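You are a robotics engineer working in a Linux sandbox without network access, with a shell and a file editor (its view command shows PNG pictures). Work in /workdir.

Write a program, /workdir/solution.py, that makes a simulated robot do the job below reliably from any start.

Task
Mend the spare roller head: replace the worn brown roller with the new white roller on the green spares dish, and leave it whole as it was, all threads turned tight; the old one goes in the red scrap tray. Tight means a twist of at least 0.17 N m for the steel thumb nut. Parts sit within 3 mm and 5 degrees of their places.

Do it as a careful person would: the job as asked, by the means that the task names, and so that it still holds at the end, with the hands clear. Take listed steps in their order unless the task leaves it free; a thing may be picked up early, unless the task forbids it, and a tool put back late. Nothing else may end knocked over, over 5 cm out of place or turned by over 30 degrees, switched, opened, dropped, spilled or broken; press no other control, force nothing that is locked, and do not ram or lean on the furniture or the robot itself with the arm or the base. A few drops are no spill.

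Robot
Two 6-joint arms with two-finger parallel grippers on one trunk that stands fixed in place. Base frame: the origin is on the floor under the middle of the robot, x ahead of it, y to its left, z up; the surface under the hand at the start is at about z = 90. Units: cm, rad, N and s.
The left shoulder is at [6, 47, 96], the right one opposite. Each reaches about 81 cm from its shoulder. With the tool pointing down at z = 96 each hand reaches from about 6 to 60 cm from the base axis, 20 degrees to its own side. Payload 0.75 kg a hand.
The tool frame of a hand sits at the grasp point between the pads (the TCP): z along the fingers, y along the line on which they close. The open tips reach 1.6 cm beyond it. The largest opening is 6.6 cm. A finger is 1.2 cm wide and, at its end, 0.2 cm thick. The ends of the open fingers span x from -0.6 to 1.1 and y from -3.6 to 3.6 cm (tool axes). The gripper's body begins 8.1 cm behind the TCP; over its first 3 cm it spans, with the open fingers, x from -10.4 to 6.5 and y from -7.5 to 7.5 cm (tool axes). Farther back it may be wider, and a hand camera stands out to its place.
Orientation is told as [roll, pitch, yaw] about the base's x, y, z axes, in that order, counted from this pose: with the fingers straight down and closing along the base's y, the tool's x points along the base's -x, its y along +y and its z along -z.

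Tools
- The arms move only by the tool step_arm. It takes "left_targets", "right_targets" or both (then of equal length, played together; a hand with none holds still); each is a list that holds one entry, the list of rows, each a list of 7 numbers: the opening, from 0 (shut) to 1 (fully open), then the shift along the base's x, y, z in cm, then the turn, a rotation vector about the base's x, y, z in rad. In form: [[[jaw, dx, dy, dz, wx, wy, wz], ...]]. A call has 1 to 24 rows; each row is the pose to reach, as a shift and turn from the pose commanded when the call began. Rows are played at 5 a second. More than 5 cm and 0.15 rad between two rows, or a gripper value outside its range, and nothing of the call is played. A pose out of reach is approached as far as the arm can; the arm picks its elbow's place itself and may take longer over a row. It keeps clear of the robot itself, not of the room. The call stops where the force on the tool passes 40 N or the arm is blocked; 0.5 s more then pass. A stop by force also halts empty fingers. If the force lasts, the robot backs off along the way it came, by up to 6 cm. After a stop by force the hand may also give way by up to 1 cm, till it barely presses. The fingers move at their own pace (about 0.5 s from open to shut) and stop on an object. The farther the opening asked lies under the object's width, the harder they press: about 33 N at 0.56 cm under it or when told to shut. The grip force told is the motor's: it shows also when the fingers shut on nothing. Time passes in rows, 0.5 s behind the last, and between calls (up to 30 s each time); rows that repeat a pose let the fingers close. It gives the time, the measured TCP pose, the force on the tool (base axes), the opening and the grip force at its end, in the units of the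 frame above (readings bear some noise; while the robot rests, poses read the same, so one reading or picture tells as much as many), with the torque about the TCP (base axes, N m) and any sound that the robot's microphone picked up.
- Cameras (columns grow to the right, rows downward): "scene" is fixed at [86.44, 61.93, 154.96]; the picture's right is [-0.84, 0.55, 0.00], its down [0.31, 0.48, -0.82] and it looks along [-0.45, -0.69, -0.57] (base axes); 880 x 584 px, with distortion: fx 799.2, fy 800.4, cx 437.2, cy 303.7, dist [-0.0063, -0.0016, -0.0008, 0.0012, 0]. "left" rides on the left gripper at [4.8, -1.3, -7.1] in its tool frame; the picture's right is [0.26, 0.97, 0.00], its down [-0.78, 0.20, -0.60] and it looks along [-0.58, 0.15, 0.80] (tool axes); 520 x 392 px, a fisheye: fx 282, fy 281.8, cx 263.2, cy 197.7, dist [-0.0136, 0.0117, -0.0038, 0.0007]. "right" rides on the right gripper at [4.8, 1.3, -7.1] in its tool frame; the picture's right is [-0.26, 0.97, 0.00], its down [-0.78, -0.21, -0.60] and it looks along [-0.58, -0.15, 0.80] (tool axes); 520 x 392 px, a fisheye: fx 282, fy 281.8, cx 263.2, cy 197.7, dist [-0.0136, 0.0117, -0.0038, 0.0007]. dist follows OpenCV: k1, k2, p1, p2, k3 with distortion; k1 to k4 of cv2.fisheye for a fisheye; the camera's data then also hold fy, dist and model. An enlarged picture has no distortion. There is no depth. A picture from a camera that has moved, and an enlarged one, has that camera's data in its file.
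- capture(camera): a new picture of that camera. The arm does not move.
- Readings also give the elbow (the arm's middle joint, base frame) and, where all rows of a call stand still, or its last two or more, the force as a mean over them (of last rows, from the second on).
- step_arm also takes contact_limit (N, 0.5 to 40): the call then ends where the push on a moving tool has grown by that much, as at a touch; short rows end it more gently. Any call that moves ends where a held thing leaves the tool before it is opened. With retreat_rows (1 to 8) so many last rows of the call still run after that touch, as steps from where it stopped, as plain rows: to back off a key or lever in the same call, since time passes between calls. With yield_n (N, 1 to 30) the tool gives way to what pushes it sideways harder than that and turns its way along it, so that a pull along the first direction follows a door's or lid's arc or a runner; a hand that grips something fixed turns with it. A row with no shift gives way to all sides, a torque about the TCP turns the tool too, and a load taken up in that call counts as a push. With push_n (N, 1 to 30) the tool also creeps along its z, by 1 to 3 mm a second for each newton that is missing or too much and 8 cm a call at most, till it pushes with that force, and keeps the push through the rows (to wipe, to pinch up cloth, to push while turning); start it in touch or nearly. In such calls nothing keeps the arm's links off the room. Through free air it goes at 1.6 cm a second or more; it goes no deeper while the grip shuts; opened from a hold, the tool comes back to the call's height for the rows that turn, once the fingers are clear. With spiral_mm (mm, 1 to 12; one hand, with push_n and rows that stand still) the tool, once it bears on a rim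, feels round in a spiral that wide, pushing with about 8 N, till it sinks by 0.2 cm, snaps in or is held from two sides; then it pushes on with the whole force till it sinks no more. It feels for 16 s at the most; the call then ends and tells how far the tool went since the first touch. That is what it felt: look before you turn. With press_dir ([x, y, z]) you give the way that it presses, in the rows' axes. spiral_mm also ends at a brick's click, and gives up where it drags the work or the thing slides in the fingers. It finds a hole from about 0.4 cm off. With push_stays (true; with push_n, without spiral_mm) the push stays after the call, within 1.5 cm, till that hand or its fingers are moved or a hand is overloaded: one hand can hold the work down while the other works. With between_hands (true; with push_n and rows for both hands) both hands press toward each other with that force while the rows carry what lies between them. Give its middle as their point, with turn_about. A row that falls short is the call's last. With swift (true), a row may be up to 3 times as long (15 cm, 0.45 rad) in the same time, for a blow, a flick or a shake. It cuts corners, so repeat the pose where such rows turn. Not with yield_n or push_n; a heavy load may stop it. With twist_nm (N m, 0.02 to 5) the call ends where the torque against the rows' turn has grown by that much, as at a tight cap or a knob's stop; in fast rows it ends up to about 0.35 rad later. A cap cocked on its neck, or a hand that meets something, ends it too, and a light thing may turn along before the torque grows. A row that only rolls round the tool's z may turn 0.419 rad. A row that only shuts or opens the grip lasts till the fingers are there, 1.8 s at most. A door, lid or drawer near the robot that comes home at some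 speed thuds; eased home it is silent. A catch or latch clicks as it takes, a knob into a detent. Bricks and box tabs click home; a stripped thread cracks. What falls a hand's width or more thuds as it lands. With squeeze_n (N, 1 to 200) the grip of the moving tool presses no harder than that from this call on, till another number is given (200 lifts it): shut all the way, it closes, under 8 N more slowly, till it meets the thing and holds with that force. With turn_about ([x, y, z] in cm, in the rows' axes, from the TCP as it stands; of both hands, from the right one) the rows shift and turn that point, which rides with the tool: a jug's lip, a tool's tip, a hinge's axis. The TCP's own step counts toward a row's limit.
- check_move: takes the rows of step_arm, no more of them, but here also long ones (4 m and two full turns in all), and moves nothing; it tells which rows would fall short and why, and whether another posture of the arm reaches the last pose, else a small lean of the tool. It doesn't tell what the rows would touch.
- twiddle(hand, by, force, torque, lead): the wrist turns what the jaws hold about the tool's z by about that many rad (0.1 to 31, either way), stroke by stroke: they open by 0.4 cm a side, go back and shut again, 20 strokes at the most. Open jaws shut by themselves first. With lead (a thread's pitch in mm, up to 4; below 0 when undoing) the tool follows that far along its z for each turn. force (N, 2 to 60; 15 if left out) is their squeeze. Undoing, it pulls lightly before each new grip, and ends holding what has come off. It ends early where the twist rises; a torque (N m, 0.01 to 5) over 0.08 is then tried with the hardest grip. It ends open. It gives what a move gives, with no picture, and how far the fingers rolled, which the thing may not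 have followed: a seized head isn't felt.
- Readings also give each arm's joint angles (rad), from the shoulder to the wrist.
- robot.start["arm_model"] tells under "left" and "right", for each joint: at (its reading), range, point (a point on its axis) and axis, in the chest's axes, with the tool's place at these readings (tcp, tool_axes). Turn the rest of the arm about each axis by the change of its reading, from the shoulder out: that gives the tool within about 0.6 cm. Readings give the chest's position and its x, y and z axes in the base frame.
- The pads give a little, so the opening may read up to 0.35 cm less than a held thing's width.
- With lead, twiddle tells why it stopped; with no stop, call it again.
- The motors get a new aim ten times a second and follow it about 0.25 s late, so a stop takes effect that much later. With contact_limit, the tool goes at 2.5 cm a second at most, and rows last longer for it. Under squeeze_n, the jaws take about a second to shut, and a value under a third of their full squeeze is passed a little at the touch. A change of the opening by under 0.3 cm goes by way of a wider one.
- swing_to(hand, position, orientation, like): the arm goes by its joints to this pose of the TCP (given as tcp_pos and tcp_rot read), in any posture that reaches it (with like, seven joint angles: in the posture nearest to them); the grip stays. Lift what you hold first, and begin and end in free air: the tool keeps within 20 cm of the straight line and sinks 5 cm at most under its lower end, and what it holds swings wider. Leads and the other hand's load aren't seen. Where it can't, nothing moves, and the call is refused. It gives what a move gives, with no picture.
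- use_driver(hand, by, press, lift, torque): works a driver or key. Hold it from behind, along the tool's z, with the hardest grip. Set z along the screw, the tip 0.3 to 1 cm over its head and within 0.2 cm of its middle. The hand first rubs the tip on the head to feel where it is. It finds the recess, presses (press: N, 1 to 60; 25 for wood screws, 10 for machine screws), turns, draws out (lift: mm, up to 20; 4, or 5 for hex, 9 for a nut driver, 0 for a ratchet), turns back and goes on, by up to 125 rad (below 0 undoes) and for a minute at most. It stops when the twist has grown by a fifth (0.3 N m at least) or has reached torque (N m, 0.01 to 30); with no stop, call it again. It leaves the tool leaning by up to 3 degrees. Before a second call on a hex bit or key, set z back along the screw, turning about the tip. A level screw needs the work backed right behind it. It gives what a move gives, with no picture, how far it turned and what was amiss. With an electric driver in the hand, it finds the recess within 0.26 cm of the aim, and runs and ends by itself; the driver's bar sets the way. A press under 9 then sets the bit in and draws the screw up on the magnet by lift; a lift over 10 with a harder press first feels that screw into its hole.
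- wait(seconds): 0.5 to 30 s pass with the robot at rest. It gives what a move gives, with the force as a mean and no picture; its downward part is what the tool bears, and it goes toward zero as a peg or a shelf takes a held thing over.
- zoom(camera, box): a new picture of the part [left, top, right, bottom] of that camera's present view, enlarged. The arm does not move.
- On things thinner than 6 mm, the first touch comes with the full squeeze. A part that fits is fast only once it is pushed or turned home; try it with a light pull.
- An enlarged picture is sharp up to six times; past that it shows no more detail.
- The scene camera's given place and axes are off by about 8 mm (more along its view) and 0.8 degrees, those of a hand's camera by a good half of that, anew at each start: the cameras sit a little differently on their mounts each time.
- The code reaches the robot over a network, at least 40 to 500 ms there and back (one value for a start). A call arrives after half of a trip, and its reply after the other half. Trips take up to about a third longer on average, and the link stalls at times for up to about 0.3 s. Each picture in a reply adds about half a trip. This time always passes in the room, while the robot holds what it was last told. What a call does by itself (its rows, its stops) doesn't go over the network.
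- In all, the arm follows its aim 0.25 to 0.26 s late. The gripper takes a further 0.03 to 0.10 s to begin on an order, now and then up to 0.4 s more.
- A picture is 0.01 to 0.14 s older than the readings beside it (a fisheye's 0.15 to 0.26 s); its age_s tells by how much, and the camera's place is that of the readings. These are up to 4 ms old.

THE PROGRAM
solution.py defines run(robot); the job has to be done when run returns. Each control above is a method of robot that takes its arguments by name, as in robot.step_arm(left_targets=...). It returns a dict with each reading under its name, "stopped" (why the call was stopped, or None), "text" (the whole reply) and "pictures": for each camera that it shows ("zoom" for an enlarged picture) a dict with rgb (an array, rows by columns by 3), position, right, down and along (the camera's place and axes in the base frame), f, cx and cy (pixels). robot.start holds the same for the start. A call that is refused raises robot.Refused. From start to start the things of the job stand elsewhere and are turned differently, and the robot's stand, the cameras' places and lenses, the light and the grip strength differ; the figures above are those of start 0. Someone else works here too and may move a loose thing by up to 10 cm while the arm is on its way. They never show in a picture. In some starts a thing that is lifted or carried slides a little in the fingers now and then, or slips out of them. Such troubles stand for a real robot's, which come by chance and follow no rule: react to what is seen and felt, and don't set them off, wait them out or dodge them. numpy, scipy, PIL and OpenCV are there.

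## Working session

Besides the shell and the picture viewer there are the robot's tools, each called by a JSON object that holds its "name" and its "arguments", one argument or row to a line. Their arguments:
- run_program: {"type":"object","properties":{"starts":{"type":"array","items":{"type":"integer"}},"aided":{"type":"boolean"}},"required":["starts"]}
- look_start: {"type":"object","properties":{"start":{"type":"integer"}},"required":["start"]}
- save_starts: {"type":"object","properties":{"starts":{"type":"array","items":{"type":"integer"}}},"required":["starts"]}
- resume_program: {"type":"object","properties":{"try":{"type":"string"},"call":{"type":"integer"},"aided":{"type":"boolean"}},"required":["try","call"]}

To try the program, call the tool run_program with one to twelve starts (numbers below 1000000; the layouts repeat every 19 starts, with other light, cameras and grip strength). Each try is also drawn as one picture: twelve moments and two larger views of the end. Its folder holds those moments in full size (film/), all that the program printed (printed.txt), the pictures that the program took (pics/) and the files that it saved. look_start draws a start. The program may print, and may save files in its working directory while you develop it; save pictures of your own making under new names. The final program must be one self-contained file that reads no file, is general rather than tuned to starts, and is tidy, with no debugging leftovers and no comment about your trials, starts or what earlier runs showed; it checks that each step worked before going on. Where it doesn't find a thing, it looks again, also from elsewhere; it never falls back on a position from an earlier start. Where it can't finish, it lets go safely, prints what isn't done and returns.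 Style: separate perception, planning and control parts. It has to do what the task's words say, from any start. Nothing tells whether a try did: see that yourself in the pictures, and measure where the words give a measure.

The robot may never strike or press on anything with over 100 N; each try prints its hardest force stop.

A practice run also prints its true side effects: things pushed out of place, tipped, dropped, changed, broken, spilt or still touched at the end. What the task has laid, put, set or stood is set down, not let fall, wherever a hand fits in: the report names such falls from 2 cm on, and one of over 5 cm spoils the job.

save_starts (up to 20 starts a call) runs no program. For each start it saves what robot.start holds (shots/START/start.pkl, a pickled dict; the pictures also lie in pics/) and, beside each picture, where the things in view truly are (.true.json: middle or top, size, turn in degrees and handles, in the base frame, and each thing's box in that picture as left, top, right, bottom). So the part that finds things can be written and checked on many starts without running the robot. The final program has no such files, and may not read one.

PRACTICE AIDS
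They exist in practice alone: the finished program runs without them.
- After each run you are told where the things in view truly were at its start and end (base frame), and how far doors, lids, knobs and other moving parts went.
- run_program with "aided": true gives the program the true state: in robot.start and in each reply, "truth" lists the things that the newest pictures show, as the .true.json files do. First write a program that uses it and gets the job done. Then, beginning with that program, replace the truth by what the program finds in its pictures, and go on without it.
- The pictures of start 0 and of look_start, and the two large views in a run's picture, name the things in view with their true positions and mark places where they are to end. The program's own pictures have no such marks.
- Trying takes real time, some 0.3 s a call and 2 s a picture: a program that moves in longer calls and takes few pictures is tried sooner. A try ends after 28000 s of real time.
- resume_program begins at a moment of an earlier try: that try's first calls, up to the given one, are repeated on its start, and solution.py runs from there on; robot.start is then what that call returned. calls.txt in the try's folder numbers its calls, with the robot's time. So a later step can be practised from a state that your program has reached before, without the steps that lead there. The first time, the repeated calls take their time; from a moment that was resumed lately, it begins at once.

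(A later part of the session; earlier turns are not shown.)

{"name": "run_program", "arguments": {
  "starts": [58,78,79,80,81,82,83,84,85,86,87,88]
}}

```text
start 58: the program ran to its end; ended at 694 s after 367 calls; force stops 0; side effects: none; picture: runs/042_start58/film.png
truly, at the start (base frame, cm): white roller middle [42.8, 0.3, 91.1], turned 45.0 degrees; white roller middle [34.1, 13.2, 94.7], turned -90.0 degrees; white roller middle [34.1, 16.8, 94.7], turned -90.0 degrees; black rotor plate middle [33.0, 15.0, 96.8], turned -90.0 degrees; clear head cover middle [33.0, 15.0, 97.0], turned -90.0 degrees; steel thumb nut middle [33.0, 20.2, 98.2], turned -90.0 degrees; steel thumb nut middle [33.0, 9.8, 98.2], turned -90.0 degrees; worn brown roller middle [30.9, 15.0, 94.7], turned -90.0 degrees; red scrap tray top [35.2, -10.1, 90.4], turned -76.0 degrees; spare roller head middle [33.0, 15.0, 94.2], turned -90.0 degrees; pump plug middle [45.7, -32.7, 107.0], turned -90.0 degrees; green spares dish middle [31.1, 2.1, 90.4], turned -116.0 degrees; red scrap tray middle [35.2, -10.1, 91.2], turned -76.0 degrees; laptop memory module middle [58.6, 9.3, 90.5], turned 72.0 degrees; memory module middle [60.1, 11.0, 90.2], turned -99.0 degrees; memory module middle [63.3, 13.7, 90.1], turned -99.0 degrees
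truly, at the end (base frame, cm): white roller middle [30.9, 15.0, 94.7], turned 58.0 degrees; white roller middle [34.0, 13.2, 94.7], turned -90.0 degrees; white roller middle [34.0, 16.8, 94.7], turned -91.0 degrees; black rotor plate middle [33.0, 15.0, 96.8], turned -90.0 degrees; clear head cover middle [33.0, 14.9, 97.0], turned -90.0 degrees; steel thumb nut middle [33.0, 20.2, 98.2], turned 136.0 degrees; steel thumb nut middle [32.9, 9.8, 98.2], turned 123.0 degrees; worn brown roller middle [35.6, -10.3, 91.5], turned -136.0 degrees; red scrap tray top [35.3, -10.2, 90.4], turned -76.0 degrees; pump plug middle [45.7, -32.7, 107.0], turned -90.0 degrees; spare roller head middle [33.0, 15.0, 94.2], turned -91.0 degrees; red scrap tray middle [35.3, -10.2, 91.2], turned -76.0 degrees; green spares dish middle [31.1, 2.1, 90.4], turned -116.0 degrees; memory module middle [63.8, 39.1, 93.3], turned -116.0 degrees; memory module middle [62.9, 42.2, 91.9], turned -116.0 degrees; memory module middle [63.5, 41.0, 91.9], turned -116.0 degrees
A thumb nut is tight: the wrist read a twist of 0.37 N m.
A thumb nut is tight: the wrist read a twist of 0.49 N m.
The roller head is mended.

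start 78: the program ran to its end; ended at 775 s after 393 calls; force stops 0; side effects: none; picture: runs/042_start78/film.png
truly, at the start (base frame, cm): white roller middle [36.3, 2.5, 91.1], turned -154.0 degrees; white roller middle [34.1, 16.8, 94.7], turned -90.0 degrees; black rotor plate middle [33.0, 15.0, 96.8], turned -90.0 degrees; clear head cover middle [33.0, 15.0, 97.0], turned -90.0 degrees; steel thumb nut middle [33.0, 20.2, 98.2], turned -90.0 degrees; steel thumb nut middle [33.0, 9.8, 98.2], turned -90.0 degrees; worn brown roller middle [30.9, 15.0, 94.7], turned -90.0 degrees; red scrap tray top [42.6, -8.2, 90.4], turned -70.0 degrees; spare roller head middle [33.0, 15.0, 94.2], turned -90.0 degrees; pump plug middle [45.7, -32.7, 107.0], turned -90.0 degrees; green spares dish middle [29.5, 2.5, 90.4], turned -90.0 degrees; red scrap tray middle [42.6, -8.2, 91.2], turned -70.0 degrees; laptop memory module middle [58.6, 9.3, 90.5], turned 72.0 degrees; memory module middle [60.1, 11.0, 90.2], turned -99.0 degrees; memory module middle [63.3, 13.7, 90.1], turned -99.0 degrees; thin PTFE tubing middle [68.2, 22.3, 97.2]
truly, at the end (base frame, cm): white roller middle [30.9, 14.9, 94.7], turned -85.0 degrees; white roller middle [34.0, 13.2, 94.7], turned -90.0 degrees; white roller middle [34.0, 16.8, 94.7], turned -90.0 degrees; black rotor plate middle [33.0, 15.0, 96.8], turned -90.0 degrees; clear head cover middle [33.0, 15.0, 97.0], turned -89.0 degrees; steel thumb nut middle [33.0, 20.2, 98.2], turned 46.0 degrees; steel thumb nut middle [33.0, 9.8, 98.2], turned 126.0 degrees; worn brown roller middle [42.6, -8.7, 91.5], turned 130.0 degrees; red scrap tray top [42.6, -8.2, 90.4], turned -70.0 degrees; pump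 plug middle [45.7, -32.7, 107.0], turned -90.0 degrees; spare roller head middle [33.0, 15.0, 94.2], turned -90.0 degrees; red scrap tray middle [42.6, -8.2, 91.2], turned -70.0 degrees; green spares dish middle [29.5, 2.5, 90.4], turned -90.0 degrees; memory module middle [63.8, 39.1, 93.3], turned -116.0 degrees; memory module middle [62.9, 42.2, 91.9], turned -116.0 degrees
truly, parts that move: white tube clamp turns from 0 (shut) to 60 (open) degrees: -0 at the start, -0 to -0 on the way, -0 at the end
A thumb nut is tight: the wrist read a twist of 0.42 N m.
Setback: the thumb nut slipped out of the fingers.
A thumb nut is tight: the wrist read a twist of 0.42 N m.
The roller head is mended.

start 79: the program ran to its end; ended at 882 s after 449 calls; force stops 0; side effects: none; picture: runs/042_start79/film.png
truly, at the start (base frame, cm): white roller middle [41.4, -0.9, 91.1], turned 18.0 degrees; white roller middle [44.1, 8.2, 94.7], turned -90.0 degrees; white roller middle [44.1, 11.8, 94.7], turned -90.0 degrees; black rotor plate middle [43.0, 10.0, 96.8], turned -90.0 degrees; clear head cover middle [43.0, 10.0, 97.0], turned -90.0 degrees; steel thumb nut middle [43.0, 15.2, 98.2], turned -90.0 degrees; steel thumb nut middle [43.0, 4.8, 98.2], turned -90.0 degrees; red scrap tray top [50.6, -6.7, 90.4], turned -119.0 degrees; green spares dish middle [39.1, -8.5, 90.4], turned -91.0 degrees; spare roller head middle [43.0, 10.0, 94.2], turned -90.0 degrees; red scrap tray middle [50.6, -6.7, 91.2], turned -119.0 degrees; pump plug middle [55.7, -37.7, 107.0], turned -90.0 degrees
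truly, at the end (base frame, cm): white roller middle [40.9, 10.0, 94.7], turned 9.0 degrees; white roller middle [44.0, 8.3, 94.7], turned -88.0 degrees; white roller middle [43.9, 11.9, 94.7], turned -89.0 degrees; black rotor plate middle [42.9, 10.1, 96.8], turned -88.0 degrees; clear head cover middle [43.0, 10.0, 97.0], turned -89.0 degrees; steel thumb nut middle [42.8, 15.3, 98.2], turned 109.0 degrees; steel thumb nut middle [43.0, 4.9, 98.2], turned 164.0 degrees; worn brown roller middle [50.9, -7.0, 91.5], turned -135.0 degrees; red scrap tray top [50.6, -6.7, 90.4], turned -119.0 degrees; pump plug middle [55.7, -37.7, 107.0], turned -90.0 degrees; spare roller head middle [42.9, 10.1, 94.2], turned -89.0 degrees; green spares dish middle [39.1, -8.5, 90.4], turned -91.0 degrees; red scrap tray middle [50.6, -6.7, 91.2], turned -119.0 degrees
A thumb nut is tight: the wrist read a twist of 0.44 N m.
Setback: the thumb nut is not where it was.
A thumb nut is tight: the wrist read a twist of 0.46 N m.
The roller head is mended.

start 80: the program ran to its end; ended at 1019 s after 478 calls; force stops 0; side effects: ph cover on the floor; picture: runs/042_start80/film.png
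truly, at the start (base frame, cm): white roller middle [49.3, 10.4, 91.1], turned 84.0 degrees; white roller middle [39.1, 3.2, 94.7], turned -90.0 degrees; white roller middle [39.1, 6.8, 94.7], turned -90.0 degrees; black rotor plate middle [38.0, 5.0, 96.8], turned -90.0 degrees; clear head cover middle [38.0, 5.0, 97.0], turned -90.0 degrees; steel thumb nut middle [38.0, 10.2, 98.2], turned -90.0 degrees; steel thumb nut middle [38.0, -0.2, 98.2], turned -90.0 degrees; worn brown roller middle [35.9, 5.0, 94.7], turned -90.0 degrees; red scrap tray top [37.4, -17.9, 90.4], turned -90.0 degrees; red scrap tray middle [37.4, -17.9, 91.2], turned -90.0 degrees; green spares dish middle [37.0, -7.7, 90.4], turned -101.0 degrees; spare roller head middle [38.0, 5.0, 94.2], turned -90.0 degrees; pump plug middle [50.7, -42.7, 107.0], turned -90.0 degrees; laptop memory module middle [63.6, -0.7, 90.5], turned 72.0 degrees; memory module middle [65.1, 1.0, 90.2], turned -99.0 degrees; memory module middle [68.8, 29.0, 93.3], turned -116.0 degrees
truly, at the end (base frame, cm): white roller middle [35.9, 5.0, 94.7], turned 113.0 degrees; white roller middle [39.0, 3.2, 94.7], turned -91.0 degrees; white roller middle [39.0, 6.8, 94.7], turned -90.0 degrees; black rotor plate middle [38.0, 5.0, 96.8], turned -90.0 degrees; clear head cover middle [32.6, 16.1, 0.4], turned -175.0 degrees; steel thumb nut middle [38.9, 18.6, 90.8], turned 137.0 degrees; steel thumb nut middle [45.1, 16.9, 90.8], turned -105.0 degrees; worn brown roller middle [37.0, -17.6, 91.5], turned -116.0 degrees; red scrap tray top [37.4, -17.9, 90.4], turned -90.0 degrees; pump plug middle [50.7, -42.7, 107.0], turned -90.0 degrees; red scrap tray middle [37.4, -17.9, 91.2], turned -90.0 degrees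; green spares dish middle [37.0, -7.7, 90.4], turned -101.0 degrees; spare roller head middle [37.9, 5.0, 94.2], turned -90.0 degrees
Setback: the left arm was stopped in row 24 (left hand): the held thing left the tool; the commanded pose is now the measured one.
Setback: the cover is nowhere to be seen.
Setback: the cover is nowhere to be seen.
Setback: the cover is not where it was.
Setback: the cover is not where it was.
Setback: the cover is nowhere to be seen.
Not done: put the cover on (the cover is nowhere to be seen); screw the thumb nut on tight; screw the thumb nut on tight; check that the worn roller is in the scrap tray

start 81: the program ran to its end; ended at 925 s after 454 calls; force stops 0; side effects: none; picture: runs/042_start81/film.png
truly, at the start (base frame, cm): white roller middle [52.9, 7.2, 91.1], turned 156.0 degrees; white roller middle [49.1, 18.2, 94.7], turned -90.0 degrees; white roller middle [49.1, 21.8, 94.7], turned -90.0 degrees; black rotor plate middle [48.0, 20.0, 96.8], turned -90.0 degrees; clear head cover middle [48.0, 20.0, 97.0], turned -90.0 degrees; steel thumb nut middle [48.0, 25.2, 98.2], turned -90.0 degrees; steel thumb nut middle [48.0, 14.8, 98.2], turned -90.0 degrees; worn brown roller middle [45.9, 20.0, 94.7], turned -90.0 degrees; red scrap tray top [50.7, -3.1, 90.4], turned -86.0 degrees; spare roller head middle [48.0, 20.0, 94.2], turned -90.0 degrees; green spares dish middle [45.3, 7.8, 90.4], turned -86.0 degrees; red scrap tray middle [50.7, -3.1, 91.2], turned -86.0 degrees; pump plug middle [60.7, -27.7, 107.0], turned -90.0 degrees
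truly, at the end (base frame, cm): white roller middle [45.9, 20.0, 94.7], turned -178.0 degrees; white roller middle [49.0, 18.2, 94.7], turned -90.0 degrees; white roller middle [49.0, 21.8, 94.7], turned -90.0 degrees; black rotor plate middle [48.0, 20.0, 96.8], turned -90.0 degrees; clear head cover middle [48.0, 20.1, 97.0], turned -90.0 degrees; steel thumb nut middle [48.0, 25.2, 98.2], turned 121.0 degrees; steel thumb nut middle [48.0, 14.8, 98.2], turned 83.0 degrees; worn brown roller middle [50.3, -3.7, 91.5], turned 131.0 degrees; red scrap tray top [50.7, -3.1, 90.4], turned -86.0 degrees; spare roller head middle [48.0, 20.0, 94.2], turned -90.0 degrees; pump plug middle [60.7, -27.7, 107.0], turned -90.0 degrees; green spares dish middle [45.3, 7.8, 90.4], turned -86.0 degrees
truly, parts that move: right reagent cupboard door turns from 0 (shut) to 108 (open) degrees: 0 at the start, 0 to 0 on the way, 0 at the end
Setback: the left arm was stopped in row 15 (left hand): the held thing left the tool; the commanded pose is now the measured one.
Setback: the left arm was stopped in row 15 (left hand): the held thing left the tool; the commanded pose is now the measured one.
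A thumb nut is tight: the wrist read a twist of 0.43 N m.
A thumb nut is tight: the wrist read a twist of 0.41 N m.
The roller head is mended.

start 82: the program ran to its end; ended at 794 s after 420 calls; force stops 0; side effects: none; picture: runs/042_start82/film.png
truly, at the start (base frame, cm): white roller middle [53.4, 11.9, 91.1], turned 167.0 degrees; white roller middle [44.1, 11.8, 94.7], turned -90.0 degrees; black rotor plate middle [43.0, 10.0, 96.8], turned -90.0 degrees; clear head cover middle [43.0, 10.0, 97.0], turned -90.0 degrees; steel thumb nut middle [43.0, 15.2, 98.2], turned -90.0 degrees; steel thumb nut middle [43.0, 4.8, 98.2], turned -90.0 degrees; worn brown roller middle [40.9, 10.0, 94.7], turned -90.0 degrees; red scrap tray top [49.3, -10.1, 90.4], turned -101.0 degrees; green spares dish middle [39.6, -6.2, 90.4], turned -84.0 degrees; spare roller head middle [43.0, 10.0, 94.2], turned -90.0 degrees; red scrap tray middle [49.3, -10.1, 91.2], turned -101.0 degrees; pump plug middle [55.7, -37.7, 107.0], turned -90.0 degrees
truly, at the end (base frame, cm): white roller middle [40.8, 9.9, 94.7], turned -102.0 degrees; white roller middle [43.8, 8.0, 94.7], turned -92.0 degrees; white roller middle [43.9, 11.7, 94.7], turned -92.0 degrees; black rotor plate middle [42.8, 9.9, 96.8], turned -92.0 degrees; clear head cover middle [42.8, 9.8, 97.0], turned -92.0 degrees; steel thumb nut middle [43.0, 15.1, 98.2], turned 135.0 degrees; steel thumb nut middle [42.7, 4.7, 98.2], turned 156.0 degrees; worn brown roller middle [48.6, -9.6, 91.5], turned 178.0 degrees; red scrap tray top [49.3, -10.1, 90.4], turned -101.0 degrees; pump plug middle [55.7, -37.7, 107.0], turned -90.0 degrees; spare roller head middle [42.8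, 9.9, 94.2], turned -92.0 degrees; green spares dish middle [39.6, -6.2, 90.4], turned -84.0 degrees; red scrap tray middle [49.3, -10.1, 91.2], turned -101.0 degrees
A thumb nut is tight: the wrist read a twist of 0.40 N m.
A thumb nut is tight: the wrist read a twist of 0.47 N m.
The roller head is mended.

start 83: the program ran to its end; ended at 824 s after 407 calls; force stops 0; side effects: none; picture: runs/042_start83/film.png
truly, at the start (base frame, cm): white roller middle [33.4, -13.2, 91.1], turned 141.0 degrees; white roller middle [39.1, 3.2, 94.7], turned -90.0 degrees; white roller middle [39.1, 6.8, 94.7], turned -90.0 degrees; black rotor plate middle [38.0, 5.0, 96.8], turned -90.0 degrees; clear head cover middle [38.0, 5.0, 97.0], turned -90.0 degrees; steel thumb nut middle [38.0, 10.2, 98.2], turned -90.0 degrees; steel thumb nut middle [38.0, -0.2, 98.2], turned -90.0 degrees; worn brown roller middle [35.9, 5.0, 94.7], turned -90.0 degrees; red scrap tray top [44.3, -7.6, 90.4], turned 171.0 degrees; green spares dish middle [34.5, -7.5, 90.4], turned -90.0 degrees; spare roller head middle [38.0, 5.0, 94.2], turned -90.0 degrees; red scrap tray middle [44.3, -7.6, 91.2], turned 171.0 degrees; pump plug middle [50.7, -42.7, 107.0], turned -90.0 degrees; laptop memory module middle [63.6, -0.7, 90.5], turned 72.0 degrees; memory module middle [65.1, 1.0, 90.2], turned -99.0 degrees; memory module middle [68.8, 29.0, 93.3], turned -116.0 degrees
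truly, at the end (base frame, cm): white roller middle [35.7, 5.1, 94.7], turned 122.0 degrees; white roller middle [38.8, 3.2, 94.7], turned -91.0 degrees; white roller middle [38.9, 6.8, 94.7], turned -91.0 degrees; black rotor plate middle [37.8, 5.0, 96.8], turned -92.0 degrees; clear head cover middle [37.8, 5.0, 97.0], turned -90.0 degrees; steel thumb nut middle [37.9, 10.2, 98.2], turned 127.0 degrees; steel thumb nut middle [37.8, -0.2, 98.2], turned -175.0 degrees; worn brown roller middle [44.6, -7.8, 91.5], turned -25.0 degrees; red scrap tray top [44.4, -7.5, 90.4], turned 171.0 degrees; pump plug middle [50.7, -42.7, 107.0], turned -90.0 degrees; green spares dish middle [34.5, -7.5, 90.4], turned -90.0 degrees; spare roller head middle [37.8, 5.0, 94.2], turned -91.0 degrees; red scrap tray middle [44.4, -7.5, 91.2], turned 171.0 degrees
A thumb nut is tight: the wrist read a twist of 0.46 N m.
A thumb nut is tight: the wrist read a twist of 0.33 N m.
The roller head is mended.

start 84: the program ran to its end; ended at 762 s after 427 calls; force stops 0; side effects: none; picture: runs/042_start84/film.png
truly, at the start (base frame, cm): white roller middle [56.1, 19.2, 91.1], turned -111.0 degrees; white roller middle [44.1, 11.8, 94.7], turned -90.0 degrees; black rotor plate middle [43.0, 10.0, 96.8], turned -90.0 degrees; clear head cover middle [43.0, 10.0, 97.0], turned -90.0 degrees; steel thumb nut middle [43.0, 15.2, 98.2], turned -90.0 degrees; steel thumb nut middle [43.0, 4.8, 98.2], turned -90.0 degrees; worn brown roller middle [40.9, 10.0, 94.7], turned -90.0 degrees; red scrap tray top [42.8, -13.9, 90.4], turned -55.0 degrees; spare roller head middle [43.0, 10.0, 94.2], turned -90.0 degrees; red scrap tray middle [42.8, -13.9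, 91.2], turned -55.0 degrees; green spares dish middle [44.0, -2.1, 90.4], turned -90.0 degrees; pump plug middle [55.7, -37.7, 107.0], turned -90.0 degrees; laptop memory module middle [68.6, 4.3, 90.5], turned 72.0 degrees
truly, at the end (base frame, cm): white roller middle [41.0, 9.9, 94.7], turned -112.0 degrees; white roller middle [44.1, 8.2, 94.7], turned -89.0 degrees; white roller middle [44.1, 11.8, 94.7], turned -89.0 degrees; black rotor plate middle [43.0, 10.0, 96.8], turned -89.0 degrees; clear head cover middle [43.0, 9.9, 97.0], turned -89.0 degrees; steel thumb nut middle [43.0, 15.2, 98.2], turned 108.0 degrees; steel thumb nut middle [43.1, 4.8, 98.2], turned -171.0 degrees; worn brown roller middle [42.9, -13.1, 91.5], turned 179.0 degrees; red scrap tray top [42.8, -13.9, 90.4], turned -55.0 degrees; pump plug middle [55.7, -37.7, 107.0], turned -90.0 degrees; red scrap tray middle [42.8, -13.9, 91.2], turned -55.0 degrees; spare roller head middle [43.1, 10.0, 94.2], turned -89.0 degrees; green spares dish middle [44.0, -2.1, 90.4], turned -90.0 degrees
Setback: the left arm was stopped in row 4 (left hand): the held thing left the tool; the commanded pose is now the measured one.
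A thumb nut is tight: the wrist read a twist of 0.46 N m.
A thumb nut is tight: the wrist read a twist of 0.44 N m.
The roller head is mended.

start 85: the program ran to its end; ended at 816 s after 437 calls; force stops 0; side effects: none; picture: runs/042_start85/film.png
truly, at the start (base frame, cm): white roller middle [42.6, 24.7, 91.1], turned -114.0 degrees; white roller middle [49.1, 13.2, 94.7], turned -90.0 degrees; white roller middle [49.1, 16.8, 94.7], turned -90.0 degrees; black rotor plate middle [48.0, 15.0, 96.8], turned -90.0 degrees; clear head cover middle [48.0, 15.0, 97.0], turned -90.0 degrees; steel thumb nut middle [48.0, 20.2, 98.2], turned -90.0 degrees; steel thumb nut middle [48.0, 9.8, 98.2], turned -90.0 degrees; worn brown roller middle [45.9, 15.0, 94.7], turned -90.0 degrees; red scrap tray top [49.9, -11.2, 90.4], turned -110.0 degrees; green spares dish middle [46.5, 3.3, 90.4], turned -97.0 degrees; spare roller head middle [48.0, 15.0, 94.2], turned -90.0 degrees; red scrap tray middle [49.9, -11.2, 91.2], turned -110.0 degrees; pump plug middle [60.7, -32.7, 107.0], turned -90.0 degrees
truly, at the end (base frame, cm): white roller middle [46.0, 14.9, 94.7], turned -81.0 degrees; white roller middle [49.1, 13.2, 94.7], turned -89.0 degrees; white roller middle [49.0, 16.8, 94.7], turned -89.0 degrees; black rotor plate middle [48.0, 15.0, 96.8], turned -89.0 degrees; clear head cover middle [48.0, 14.9, 97.0], turned -88.0 degrees; steel thumb nut middle [47.9, 20.2, 98.2], turned -36.0 degrees; steel thumb nut middle [48.1, 9.8, 98.2], turned -166.0 degrees; worn brown roller middle [50.7, -10.9, 91.5], turned -169.0 degrees; red scrap tray top [49.9, -11.2, 90.4], turned -110.0 degrees; pump plug middle [60.7,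 -32.7, 107.0], turned -90.0 degrees; spare roller head middle [48.0, 15.0, 94.2], turned -89.0 degrees; red scrap tray middle [49.9, -11.2, 91.2], turned -110.0 degrees; green spares dish middle [46.5, 3.3, 90.4], turned -97.0 degrees
A thumb nut is tight: the wrist read a twist of 0.42 N m.
A thumb nut is tight: the wrist read a twist of 0.43 N m.
The roller head is mended.

start 86: the program ran to its end; ended at 749 s after 390 calls; force stops 0; side effects: none; picture: runs/042_start86/film.png
truly, at the start (base frame, cm): white roller middle [48.5, 3.3, 91.1], turned 56.0 degrees; white roller middle [34.1, 3.2, 94.7], turned -90.0 degrees; white roller middle [34.1, 6.8, 94.7], turned -90.0 degrees; black rotor plate middle [33.0, 5.0, 96.8], turned -90.0 degrees; clear head cover middle [33.0, 5.0, 97.0], turned -90.0 degrees; steel thumb nut middle [33.0, 10.2, 98.2], turned -90.0 degrees; steel thumb nut middle [33.0, -0.2, 98.2], turned -90.0 degrees; worn brown roller middle [30.9, 5.0, 94.7], turned -90.0 degrees; red scrap tray top [42.1, -9.6, 90.4], turned -101.0 degrees; green spares dish middle [27.7, -12.1, 90.4], turned -89.0 degrees; spare roller head middle [33.0, 5.0, 94.2], turned -90.0 degrees; red scrap tray middle [42.1, -9.6, 91.2], turned -101.0 degrees; pump plug middle [45.7, -42.7, 107.0], turned -90.0 degrees; laptop memory module middle [58.6, -0.7, 90.5], turned 72.0 degrees; memory module middle [60.1, 1.0, 90.2], turned -99.0 degrees; memory module middle [63.3, 3.6, 90.1], turned -99.0 degrees
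truly, at the end (base frame, cm): white roller middle [30.9, 4.9, 94.7], turned 69.0 degrees; white roller middle [34.0, 3.1, 94.7], turned -90.0 degrees; white roller middle [34.1, 6.8, 94.7], turned -90.0 degrees; black rotor plate middle [33.0, 4.9, 96.8], turned -91.0 degrees; clear head cover middle [33.1, 4.9, 97.0], turned -90.0 degrees; steel thumb nut middle [33.0, 10.1, 98.2], turned 127.0 degrees; steel thumb nut middle [33.0, -0.3, 98.2], turned 88.0 degrees; worn brown roller middle [42.0, -9.6, 91.5], turned -131.0 degrees; red scrap tray top [42.1, -9.5, 90.4], turned -101.0 degrees; pump plug middle [45.7, -42.7, 107.0], turned -90.0 degrees; green spares dish middle [27.7, -12.1, 90.4], turned -89.0 degrees; spare roller head middle [33.0, 4.9, 94.2], turned -90.0 degrees; red scrap tray middle [42.1, -9.5, 91.2], turned -101.0 degrees; memory module middle [62.9, 32.1, 91.9], turned -116.0 degrees; memory module middle [63.8, 29.0, 93.3], turned -116.0 degrees; memory module middle [63.5, 30.9, 91.9], turned -116.0 degrees
A thumb nut is tight: the wrist read a twist of 0.46 N m.
A thumb nut is tight: the wrist read a twist of 0.42 N m.
The roller head is mended.

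start 87: the program ran to its end; ended at 849 s after 414 calls; force stops 0; side effects: none; picture: runs/042_start87/film.png
truly, at the start (base frame, cm): white roller middle [59.6, 25.3, 91.1], turned -25.0 degrees; white roller middle [49.1, 13.2, 94.7], turned -90.0 degrees; black rotor plate middle [48.0, 15.0, 96.8], turned -90.0 degrees; clear head cover middle [48.0, 15.0, 97.0], turned -90.0 degrees; steel thumb nut middle [48.0, 20.2, 98.2], turned -90.0 degrees; steel thumb nut middle [48.0, 9.8, 98.2], turned -90.0 degrees; worn brown roller middle [45.9, 15.0, 94.7], turned -90.0 degrees; red scrap tray top [52.5, -10.4, 90.4], turned -64.0 degrees; spare roller head middle [48.0, 15.0, 94.2], turned -90.0 degrees; pump plug middle [60.7, -32.7, 107.0], turned -90.0 degrees; green spares dish middle [53.1, 1.5, 90.4], turned -111.0 degrees
truly, at the end (base frame, cm): white roller middle [45.9, 15.0, 94.7], turned -40.0 degrees; white roller middle [49.0, 13.2, 94.7], turned -89.0 degrees; black rotor plate middle [48.0, 15.0, 96.8], turned -89.0 degrees; clear head cover middle [47.9, 14.9, 97.0], turned -89.0 degrees; steel thumb nut middle [47.9, 20.2, 98.2], turned 112.0 degrees; steel thumb nut middle [48.0, 9.8, 98.2], turned -179.0 degrees; worn brown roller middle [53.3, -9.8, 91.5], turned -169.0 degrees; red scrap tray top [52.5, -10.4, 90.4], turned -64.0 degrees; pump plug middle [60.7, -32.7, 107.0], turned -90.0 degrees; spare roller head middle [48.0, 15.0, 94.2], turned -89.0 degrees; red scrap tray middle [52.5, -10.4, 91.2], turned -64.0 degrees
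truly, parts that move: right reagent cupboard door turns from 0 (shut) to 108 (open) degrees: 0 at the start, 0 to 0 on the way, 0 at the end
A thumb nut is tight: the wrist read a twist of 0.38 N m.
A thumb nut is tight: the wrist read a twist of 0.37 N m.
The roller head is mended.

start 88: the program ran to its end; ended at 721 s after 378 calls; force stops 0; side effects: none; picture: runs/042_start88/film.png
truly, at the start (base frame, cm): white roller middle [39.0, 33.5, 91.1], turned 112.0 degrees; white roller middle [44.1, 18.2, 94.7], turned -90.0 degrees; white roller middle [44.1, 21.8, 94.7], turned -90.0 degrees; black rotor plate middle [43.0, 20.0, 96.8], turned -90.0 degrees; clear head cover middle [43.0, 20.0, 97.0], turned -90.0 degrees; steel thumb nut middle [43.0, 25.2, 98.2], turned -90.0 degrees; steel thumb nut middle [43.0, 14.8, 98.2], turned -90.0 degrees; red scrap tray top [44.8, -3.7, 90.4], turned -106.0 degrees; spare roller head middle [43.0, 20.0, 94.2], turned -90.0 degrees; pump plug middle [55.7, -27.7, 107.0], turned -90.0 degrees; green spares dish middle [46.8, 7.3, 90.4], turned -63.0 degrees; red scrap tray middle [44.8, -3.7, 91.2], turned -106.0 degrees
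truly, at the end (base frame, cm): white roller middle [41.0, 20.0, 94.7], turned 129.0 degrees; white roller middle [44.1, 18.2, 94.7], turned -90.0 degrees; white roller middle [44.1, 21.8, 94.7], turned -90.0 degrees; black rotor plate middle [43.0, 19.9, 96.8], turned -90.0 degrees; clear head cover middle [43.0, 19.9, 97.0], turned -90.0 degrees; steel thumb nut middle [43.1, 25.2, 98.2], turned 125.0 degrees; steel thumb nut middle [43.0, 14.8, 98.2], turned 141.0 degrees; worn brown roller middle [44.7, -3.5, 91.5], turned -150.0 degrees; red scrap tray top [44.8, -3.7, 90.4], turned -106.0 degrees; pump plug middle [55.7, -27.7, 107.0], turned -90.0 degrees; spare roller head middle [43.0, 20.0, 94.2], turned -90.0 degrees; green spares dish middle [46.8, 7.3, 90.4], turned -63.0 degrees; red scrap tray middle [44.8, -3.7, 91.2], turned -106.0 degrees
A thumb nut is tight: the wrist read a twist of 0.39 N m.
A thumb nut is tight: the wrist read a twist of 0.38 N m.
The roller head is mended.
```

```bash
cd /workdir; cmp solution.py dev/final_042.py && echo same; awk '{printf "%s:%.0f:%s ", $1,$2,substr($4,1,2)}' runs/042_start80/calls.txt | tr ' ' '\n' | sed -n 225,330p | tr '\n' ' '; echo; ls runs/042_start80/pics/*.png | awk -F/ '{print $NF}' | awk -F_ '$1>=240 && $1<=345' | tr '\n' ' '
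```

```text
same
225:402:ca 226:403:zo 227:404:st 228:405:st 229:406:st 230:407:st 231:412:st 232:413:st 233:413:zo 234:415:st 235:416:st 236:416:ca 237:417:zo 238:421:st 239:421:zo 240:422:st 241:424:st 242:425:st 243:426:st 244:428:st 245:428:zo 246:434:st 247:435:st 248:437:st 249:438:sw 250:440:st 251:440:ca 252:440:zo 253:441:ca 254:451:zo 255:456:zo 256:462:zo 257:466:zo 258:474:st 259:474:ca 260:474:zo 261:475:ca 262:481:zo 263:487:zo 264:492:zo 265:498:zo 266:506:st 267:506:ca 268:507:st 269:507:ca 270:509:st 271:509:ca 272:511:st 273:511:ca 274:513:st 275:514:ca 276:517:st 277:517:ca 278:519:st 279:519:ca 280:521:st 281:521:ca 282:522:sw 283:524:st 284:524:ca 285:526:st 286:526:ca 287:530:st 288:530:zo 289:537:st 290:539:sw 291:541:st 292:542:ca 293:542:zo 294:542:ca 295:554:zo 296:560:zo 297:566:zo 298:571:zo 299:579:st 300:579:ca 301:579:zo 302:580:ca 303:587:zo 304:592:zo 305:596:zo 306:600:zo 307:608:st 308:608:ca 309:610:st 310:610:ca 311:612:st 312:612:ca 313:614:st 314:614:ca 315:616:st 316:616:ca 317:620:st 318:620:ca 319:622:st 320:622:ca 321:624:st 322:624:ca 323:625:st 324:627:sw 325:630:st 326:630:ca 327:632:st 328:632:ca 329:633:st 330:635:sw 
249_zoom.png 252_left.png 253_zoom.png 255_zoom.png 260_zoom.png 262_left.png 263_zoom.png 270_zoom.png 274_left.png 275_zoom.png 277_zoom.png 283_zoom.png 290_left.png 291_zoom.png 292_left.png 293_zoom.png 294_zoom.png 295_zoom.png 296_zoom.png 299_left.png 300_zoom.png 301_left.png 302_zoom.png 303_zoom.png 304_zoom.png 306_zoom.png 308_left.png 310_left.png 312_left.png 314_left.png 316_left.png 318_left.png 321_left.png 323_left.png 326_right.png 328_right.png 330_zoom.png 334_left.png 335_zoom.png 336_left.png 337_zoom.png 339_zoom.png 340_zoom.png 341_zoom.png 343_left.png 344_zoom.png 345_left.png 
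```

View /workdir/runs/042_start80/film.png

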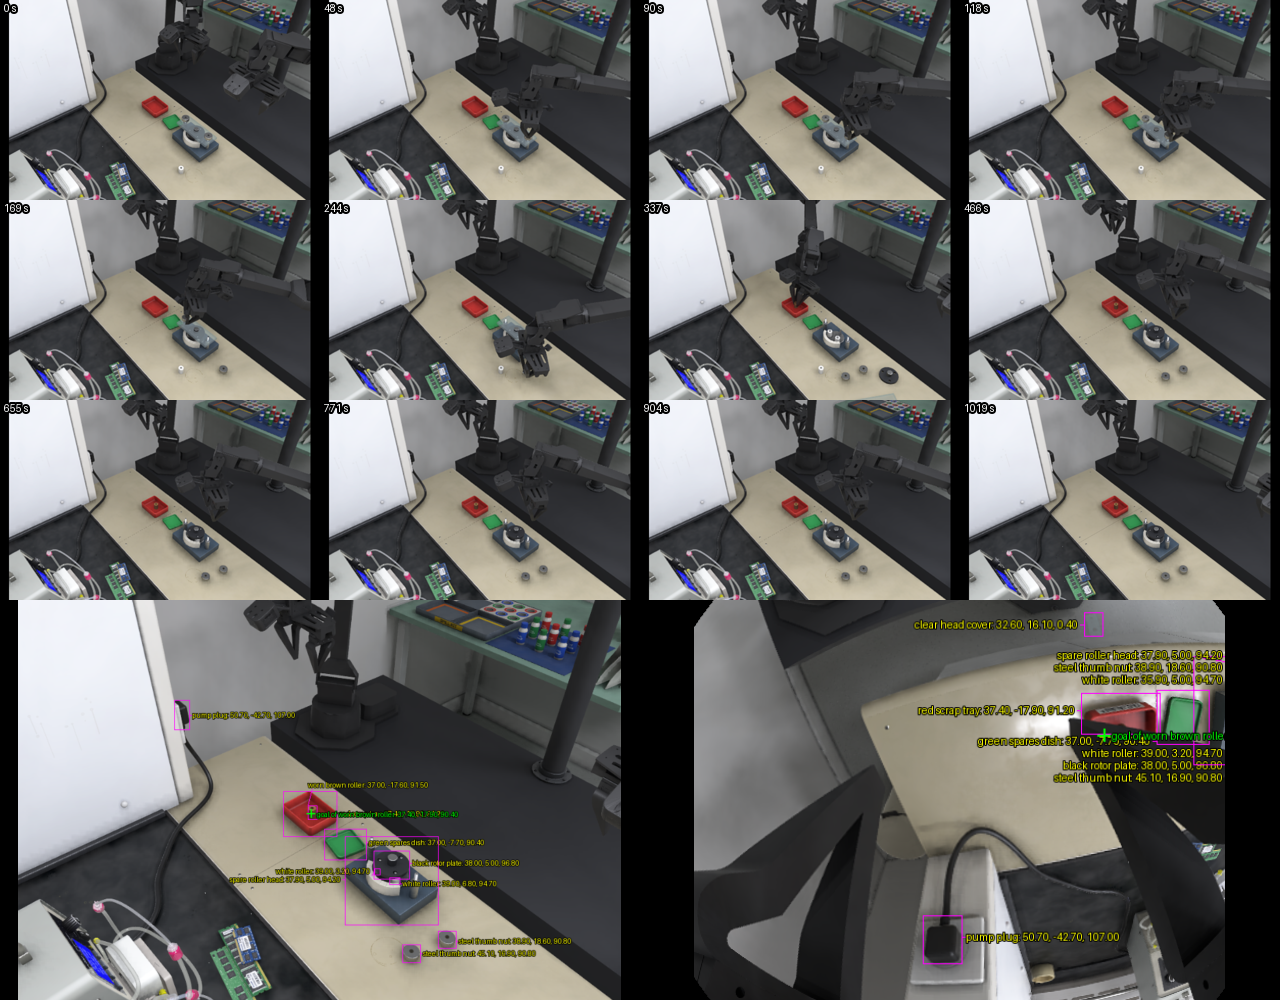

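```bash
cd /workdir; cat dev/m40_plan.py
```

```text
# ======================================================================================
# Planning: from where to look, which hand takes a part and how, and where it is put
# ======================================================================================

SAFE_Z, CARRY_HEIGHT = BENCH_Z + 13.2, 2.0
EASY_ELBOW, NUT_ELBOW, LEAST_ELBOW = 0.62, 0.42, 0.35
MOST_LEAN, MOST_TWIST = 0.8, 2.6
LOOKOUTS = (22, 0.0), (14, -1.3), (14, 1.3)  # distance and yaw, for one search after the other


def bearing(arm, point):
    """The direction from an arm's shoulder to a point."""
    x, y = (point - arm.kinematics.shoulder)[:2]
    return np.arctan2(y, x)


def outward(arm, point):
    return turn(UP * bearing(arm, point))[:, 0]


def roll_of(arm, tool):
    """How far the wrist is rolled at a pose of the tool."""
    return wrap(np.arctan2(-tool[0, 1], tool[1, 1]) - bearing(arm, tool[:3, 3]))


def twist_to(arm, tool):
    """How far the hand must turn about the vertical to get to a pose, the way round that the wrist allows."""
    return sum(sign * (roll_of(arm, end) + bearing(arm, end[:3, 3])) for sign, end in ((1, tool), (-1, arm.tool)))


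def lean_for(arm, points, elbow=EASY_ELBOW, beyond=0.0, sideways=0.0):
    """How far the fingers must point outward, to be `beyond` short of some points with the elbow so bent."""
    length, reach = arm.kinematics.hand_length + beyond, arm.kinematics.span * np.cos(elbow / 2)
    offset = points - arm.shoulder
    distance = np.linalg.norm(offset, axis=-1)
    share = (distance ** 2 + length ** 2 - reach ** 2) / (2 * length * np.cos(sideways) * distance)
    return np.maximum(np.arcsin(offset[..., 2] / distance) + np.arcsin(share.clip(-1, 1)), 0)


def leaning(arm, tool, lean):
    """A pose of the tool tipped about its origin, the fingers away from the shoulder."""
    return shifted(tool, np.r_[0, 0, 0, lean * np.cross(outward(arm, tool[:3, 3]), UP)])


def outward_lean(arm, tool):
    return np.arctan2(tool[:3, 2] @ outward(arm, tool[:3, 3]), -tool[2, 2])


def wrist_offset(arm, tool):
    return tool[:3, 3] - arm.kinematics.hand_length * tool[:3, 2] - arm.shoulder


def lean_lacking(arm, tool, elbow):
    if np.linalg.norm(wrist_offset(arm, tool)) < arm.kinematics.span * np.cos(elbow / 2):
        return 0.0
    sideways = np.arcsin(tool[:3, 2] @ np.cross(outward(arm, tool[:3, 3]), UP))
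    return max(lean_for(arm, tool[:3, 3], elbow, sideways=sideways) - outward_lean(arm, tool), 0.0)


def within_reach(arm, tool, elbow=NUT_ELBOW):
    return leaning(arm, tool, lean_lacking(arm, tool, elbow))


def overhead(arm, tool):
    """The pose above a pose at which the hand and its load clear all things."""
    return within_reach(arm, raised(tool, max(SAFE_Z - tool[2, 3], 0)), 0.5)


def drawn_back(tool, height):
    """A pose of the tool drawn up, square to the line on which the fingers close."""
    return pose(height * unit(UP - tool[2, 1] * tool[:3, 1])) @ tool


def off_wall(tool, site):
    """A pose of the tool, moved towards the robot until the hand is clear of the side wall."""
    while room(apply(tool, hand_outline(FULL_OPENING)), [side_wall(site)]).min() < 3:
        tool = pose((-1, 0, 0)) @ tool
    return tool


def high_route(arm, target):
    """Poses that lead a hand up, across above all things, and down to a target."""
    route = [overhead(arm, arm.tool)] if arm.tool[2, 3] < SAFE_Z - 0.5 else []
    if abs(twist_to(arm, target)) > MOST_TWIST:
        route.append(overhead(arm, hand_pose(arm, (arm.tool + target)[:3, 3] / 2)))
    return route + ([overhead(arm, target)] if target[2, 3] < SAFE_Z - 0.3 else []) + [target]


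def relief(scene):
    """For each cell, the height above which a hand and its load pass safely."""
    heights = BENCH_Z + np.where(share_near(scene.bare, 2.0) > 0.97, CARRY_HEIGHT, 4.3)
    for part in scene.lying_about():
        near = distance_to(part.middle(part.place)) < part.radius + 2.5
        heights[near] = np.maximum(heights[near], part.outline(part.place)[:, 2].max() + 1.8)
    heights[room(CELLS + UP, [(head_shape()[:1], scene.head)]) < 2.0] = BENCH_Z + 10.4
    return heights


def low_route(arm, scene, target):
    """Poses that lead a hand with its load straight to a target, no higher than the things on the way ask for."""
    outline, floor = np.concatenate([hand_outline(arm.opening), arm.load.outline(arm.hold)]), relief(scene)
    steps = [arm.tool, *course(arm.tool, raised(target, (arm.tool - target)[2, 3]), 1.0)]
    rises = np.array([(floor[cell_of(points)] - points[:, 2]).max() for points in (apply(s, outline) for s in steps)])
    index = np.arange(len(steps))
    rises = (rises - 2.0 * np.maximum(abs(index - index[:, None]) - 1, 0)).max(1)
    corners = cv2.approxPolyDP(np.c_[index, rises].astype(np.float32), 0.3, False)[:, 0]
    say('   low route', corners.round(1).tolist())
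    return [within_reach(arm, raised(steps[int(k)], rise), 0.5) for k, rise in corners] + [target]


def hand_pose(arm, point, lean=0.0, tool_point=(0, 0, 0), yaw=None):
    """The fingers down with `tool_point` at `point`; without a yaw, the wrist is not rolled."""
    yaw = bearing(arm, point) if yaw is None else yaw
    return leaning(arm, pose(point, turn(UP * yaw) @ TOOL_DOWN), lean) @ inverse(pose(tool_point))


def viewpoint(arm, point, distance, ahead=0.0, yaw=None):
    """A pose of the tool from which its camera sees a point, `distance` along the fingers and `ahead` of them."""
    lean = lean_for(arm, point - ahead * outward(arm, point), beyond=distance)
    return overhead(arm, hand_pose(arm, point, min(lean, MOST_LEAN), (-ahead, 0, distance), yaw))


def lookout_points(head, middle):
    """Points of the bench to look at: first one, then a grid along the head's line, the nearest first."""
    grid = [np.array([head[0] + (6 if k % 2 else -5), head[1] + 11 * k, BENCH_Z]) for k in range(-6, 6)]
    grid = sorted((point for point in grid if -46 < point[1] < 58), key=lambda point: np.linalg.norm(point - middle))
    return [np.array([*middle[:2], BENCH_Z])] + grid


def can_look_at(arm, point):
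    return lean_for(arm, point, beyond=22) < MOST_LEAN and np.linalg.norm((point - arm.shoulder)[:2]) > 24


def lookout(arm, point, search):
    """A pose from which to search around a point; later searches look along the bench, where the light differs."""
    distance, yaw = LOOKOUTS[search]
    return viewpoint(arm, point, distance, yaw=0.3 * bearing(arm, point) + yaw)


def rest_pose(arm):
    return pose((26, 0.7 * arm.kinematics.shoulder[1], BENCH_Z + 25), TOOL_DOWN)


def backdrops(arm, view):
    """Poses at which the camera sees the fingers against bare bench."""
    score = share_near(view.bare, 7) - lean_for(arm, CELLS)
    return [viewpoint(arm, point, 13, ahead=7) for point in peaks(score, 0.2, 7, 4)]


def cheapest(options, quick_cost, slow_cost):
    """The least sum of two costs, and its option; the slow cost is worked out only while it can matter."""
    best = np.inf, None
    for cost, option in sorted(((quick_cost(option), option) for option in options), key=lambda item: item[0]):
        if cost >= best[0]:
            break
        best = min(best, (cost + slow_cost(option), option), key=lambda item: item[0])
    return best


def strain(arm, tool, elbow):
    """A cost for a pose of the tool: a stretched arm, a leaning hand, a wrist rolled far, bent far or straight."""
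    lean, roll, out = np.arccos(-tool[2, 2].clip(-1, 1)), abs(roll_of(arm, tool)), outward_lean(arm, tool)
    wrist = wrist_offset(arm, tool)
    distance = np.linalg.norm(wrist)
    forearm_lean = np.arccos(-wrist[2] / distance) - np.arccos(min(distance / arm.kinematics.span, 1))
    excess = np.array([-out - 0.25, out - forearm_lean + 0.3, roll - 2.5, lean - 0.9]).clip(0).sum()
    return 30 * (lean_lacking(arm, tool, elbow) + excess) + lean + 0.15 * roll


def crowding(tool, opening, bodies):
    """A cost for a pose of the tool at which the hand comes close to the bench or to some bodies."""
    outline = hand_outline(opening)
    points, behind = apply(tool, outline), -outline[:, 2]
    wanted, needed = np.minimum(0.9 + 0.25 * behind, 1.6), (0.15 + 0.2 * behind).clip(0, 1.2)
    space = np.minimum(room(points, bodies), points[:, 2] - BENCH_Z + 0.3)
    return 2 * max((wanted - space).max(), 0) + 20 * max((needed - space).max(), 0)


class Goal:
    """A place that a part is to reach, a cost for it, and how far above it the hand must still be steady."""

    def __init__(self, place, cost=0.0, rise=1.0, spins=False):
        self.place, self.cost, self.rise, self.spins = place, cost, rise, spins

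    def place_for(self, hold):
        """The place; if the part may spin about its axis there, then so that the fingers close along its y."""
        return self.place @ upright(0, 0, 0, np.arctan2(*hold[1, :2])) if self.spins else self.place


def elbow_for(part):
    return NUT_ELBOW if isinstance(part, Nut) else EASY_ELBOW


def opening_for(width):
    return min(width + 1.8, FULL_OPENING)


def seat_goals(scene, part):
    """The part on its seat: turned as it was, or else as its symmetry allows."""
    step = part.turn_period or np.pi / 12
    return [Goal(scene.head @ part.seat @ upright(0, 0, 0, yaw), 2.0 * bool(part.turn_period and yaw),
                 part.entry_z + 0.3 - part.seat_z) for yaw in np.arange(0, 2 * np.pi - 0.01, step)]


def rest_goals(arm, part, point, tilts=(0,)):
    """The part put down at a point, as upright as may be; if it lies, then with its top towards the arm."""
    goals = []
    for tilt in {*tilts, *np.negative(tilts)}:
        for stance in turned(part.stance(tilt), 2 * np.pi, np.pi / 12):
            away = np.sin(abs(tilt)) + stance[:3, 2] @ outward(arm, point)
            goals.append(Goal(pose(point) @ stance, 3 * abs(tilt) + away, spins=True))
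    return goals


def plan_release(arm, bodies, part, hold, opening, goals):
    """The cost of the best goal for a part that is held so, and the part's place at that goal."""
    back, elbow = inverse(hold), elbow_for(part)
    cost, goal = cheapest(
        goals, lambda goal: goal.cost + strain(arm, raised(goal.place_for(hold) @ back, goal.rise), elbow),
        lambda goal: crowding(goal.place_for(hold) @ back, opening, bodies))
    return cost, goal.place_for(hold)


def grip_of(part, place):
    return part.top_grip if tilt_of(place) < 0.7 else part.side_grip


def grasp_poses(part, place):
    """Poses of the tool, the fingers more or less down, that close across a part's axis."""
    axis, tilt = place[:3, 2], tilt_of(place)
    frame, yaws = turn(UP * np.arctan2(axis[1], axis[0])) @ turn((0, tilt, 0)), np.arange(24) * np.pi / 12
    if isinstance(part, Cover):
        frame, yaws = place[:3, :3], (-np.pi / 2, np.pi / 2)
    leans = np.arange(0, MOST_LEAN, 0.04) if tilt < 0.05 else np.arange(-np.pi, np.pi, np.pi / 32)
    rotations = [frame @ turn(UP * yaw) @ turn((0, -lean, 0)) @ TOOL_DOWN for yaw in yaws for lean in leans]
    points = [apply(place, np.array([0, along, grip_of(part, place)[0]])) for along in part.grip_offsets]
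    return [pose(point, rotation) @ pose(-PAD)
            for rotation in rotations if -rotation[2, 2] > np.cos(MOST_LEAN) for point in points]


def best_grasp(arm, scene, part, goals=()):
    """The cost and the tool's pose of the best way to take a part and bring it to a goal; None if there is no way."""
    place, bodies = scene.place_of(part), scene.obstacles(part)
    opening = opening_for(grip_of(part, place)[1])
    rise = part.entry_z + 0.5 - part.seat_z if part.seated else 1.0

    def cost_here(tool):
        askew = np.arccos(np.clip(-tool[:3, 2] @ place[:3, 2], -1, 1)) if tilt_of(place) > 0.05 else 0
        off_centre = abs(apply(inverse(place) @ tool, PAD)[1])
        failures = sum(np.abs(tool - tried)[:3, :3].max() < 0.25 for tried in part.failed_grips)
        return (strain(arm, raised(tool, rise), elbow_for(part)) + 4 * askew + 3 * abs(tool[2, 1]) + 0.8 * off_centre
                + failures ** 2 / 4)

    def cost_further(tool):
        crowded = crowding(tool, opening, bodies)
        if crowded > 8 or lean_lacking(arm, tool, LEAST_ELBOW) > 0.03:
            return np.inf
        return crowded + (plan_release(arm, bodies, part, inverse(tool) @ place, opening, goals)[0] if goals else 0)

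    return cheapest(grasp_poses(part, place), cost_here, cost_further)


def plan_hold(arm, scene, part, goals):
    """The pose in the tool's frame at which to hold a part."""
    tool, place = best_grasp(arm, scene, part, goals)[1], scene.place_of(part)
    say('   grasp', part.name, arm.side, tool is not None and 'roll %.2f lean %.2f crowd %.2f strain %.2f' % (roll_of(arm, tool), np.arccos(-tool[2, 2].clip(-1, 1)), crowding(tool, opening_for(grip_of(part, place)[1]), scene.obstacles(part)), strain(arm, tool, LEAST_ELBOW)))
    if tool is None:
        part.lost = True
        part.misses.append(part.middle(place))
        raise Setback(f"the hand cannot get at the {part.name}")
    return inverse(tool) @ place


def spot_costs(scene, part):
    """For each cell, a cost for putting a part down there: it wants bare bench and room on all sides."""
    covered = 1 - share_near(scene.bare, part.radius + 1.5)
    space = room(CELLS + UP * 0.5, scene.bodies(part)) - part.radius
    cramped = np.maximum(3.5 - space, 0) ** 2 + 2 * (1 - share_near(scene.bare, part.radius + 6))
    return 20 * covered + cramped + 20 * ~scene.bench()


def best_spot(costs):
    say('   spot cost %.2f' % costs.min(), CELLS[np.unravel_index(costs.argmin(), costs.shape)])
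    if costs.min() > 12:
        raise Setback("there is no free place on the bench")
    return CELLS[np.unravel_index(costs.argmin(), costs.shape)]


def parking_spot(arm, scene):
    """A free place that the arm reaches with ease; for a toppled load, one where the hand has room to lean."""
    part, distances = arm.load, distance_to(arm.shoulder)
    if tilt_of(arm.tool @ arm.hold) < 0.9:
        awkward = 6 * lean_for(arm, CELLS + UP * 3, 0.9) + 0.3 * np.maximum(32 - distances, 0)
    else:
        behind = CELLS + 10 * (arm.shoulder - CELLS) / distances[..., None] * (1, 1, 0) + UP * 4
        awkward = 0.03 * (distances - 52) ** 2 + 0.6 * np.maximum(8 - room(behind, scene.bodies(part)), 0)
    return best_spot(spot_costs(scene, part) + 0.06 * distance_to(arm.tool[:3, 3]) + awkward)


def effort(arm, *points):
    """How hard it is for an arm to work at some points; one that has not worked yet counts a little more."""
    return max(lean_for(arm, point + UP * 2) for point in points) + 0.15 * (not arm.calibration.lessons)


def plan_carry(arms, scene, part, goal):
    """The arm that brings a part to a point; and, if it cannot well fetch it, the spot where the other leaves it."""
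    start = part.middle(scene.place_of(part))
    direct = min(arms, key=lambda arm: effort(arm, start, goal))
    first, second = (min(arms, key=lambda arm: effort(arm, point)) for point in (start, goal))
    if first is not second and effort(direct, start, goal) > 0.5:
        leans = np.maximum(lean_for(first, CELLS + UP * 3), lean_for(second, CELLS + UP * 3))
        costs = spot_costs(scene, part) + 10 * leans
        if costs.min() < 10 * effort(direct, start, goal):
            return second, best_spot(costs)
    return direct, None
```

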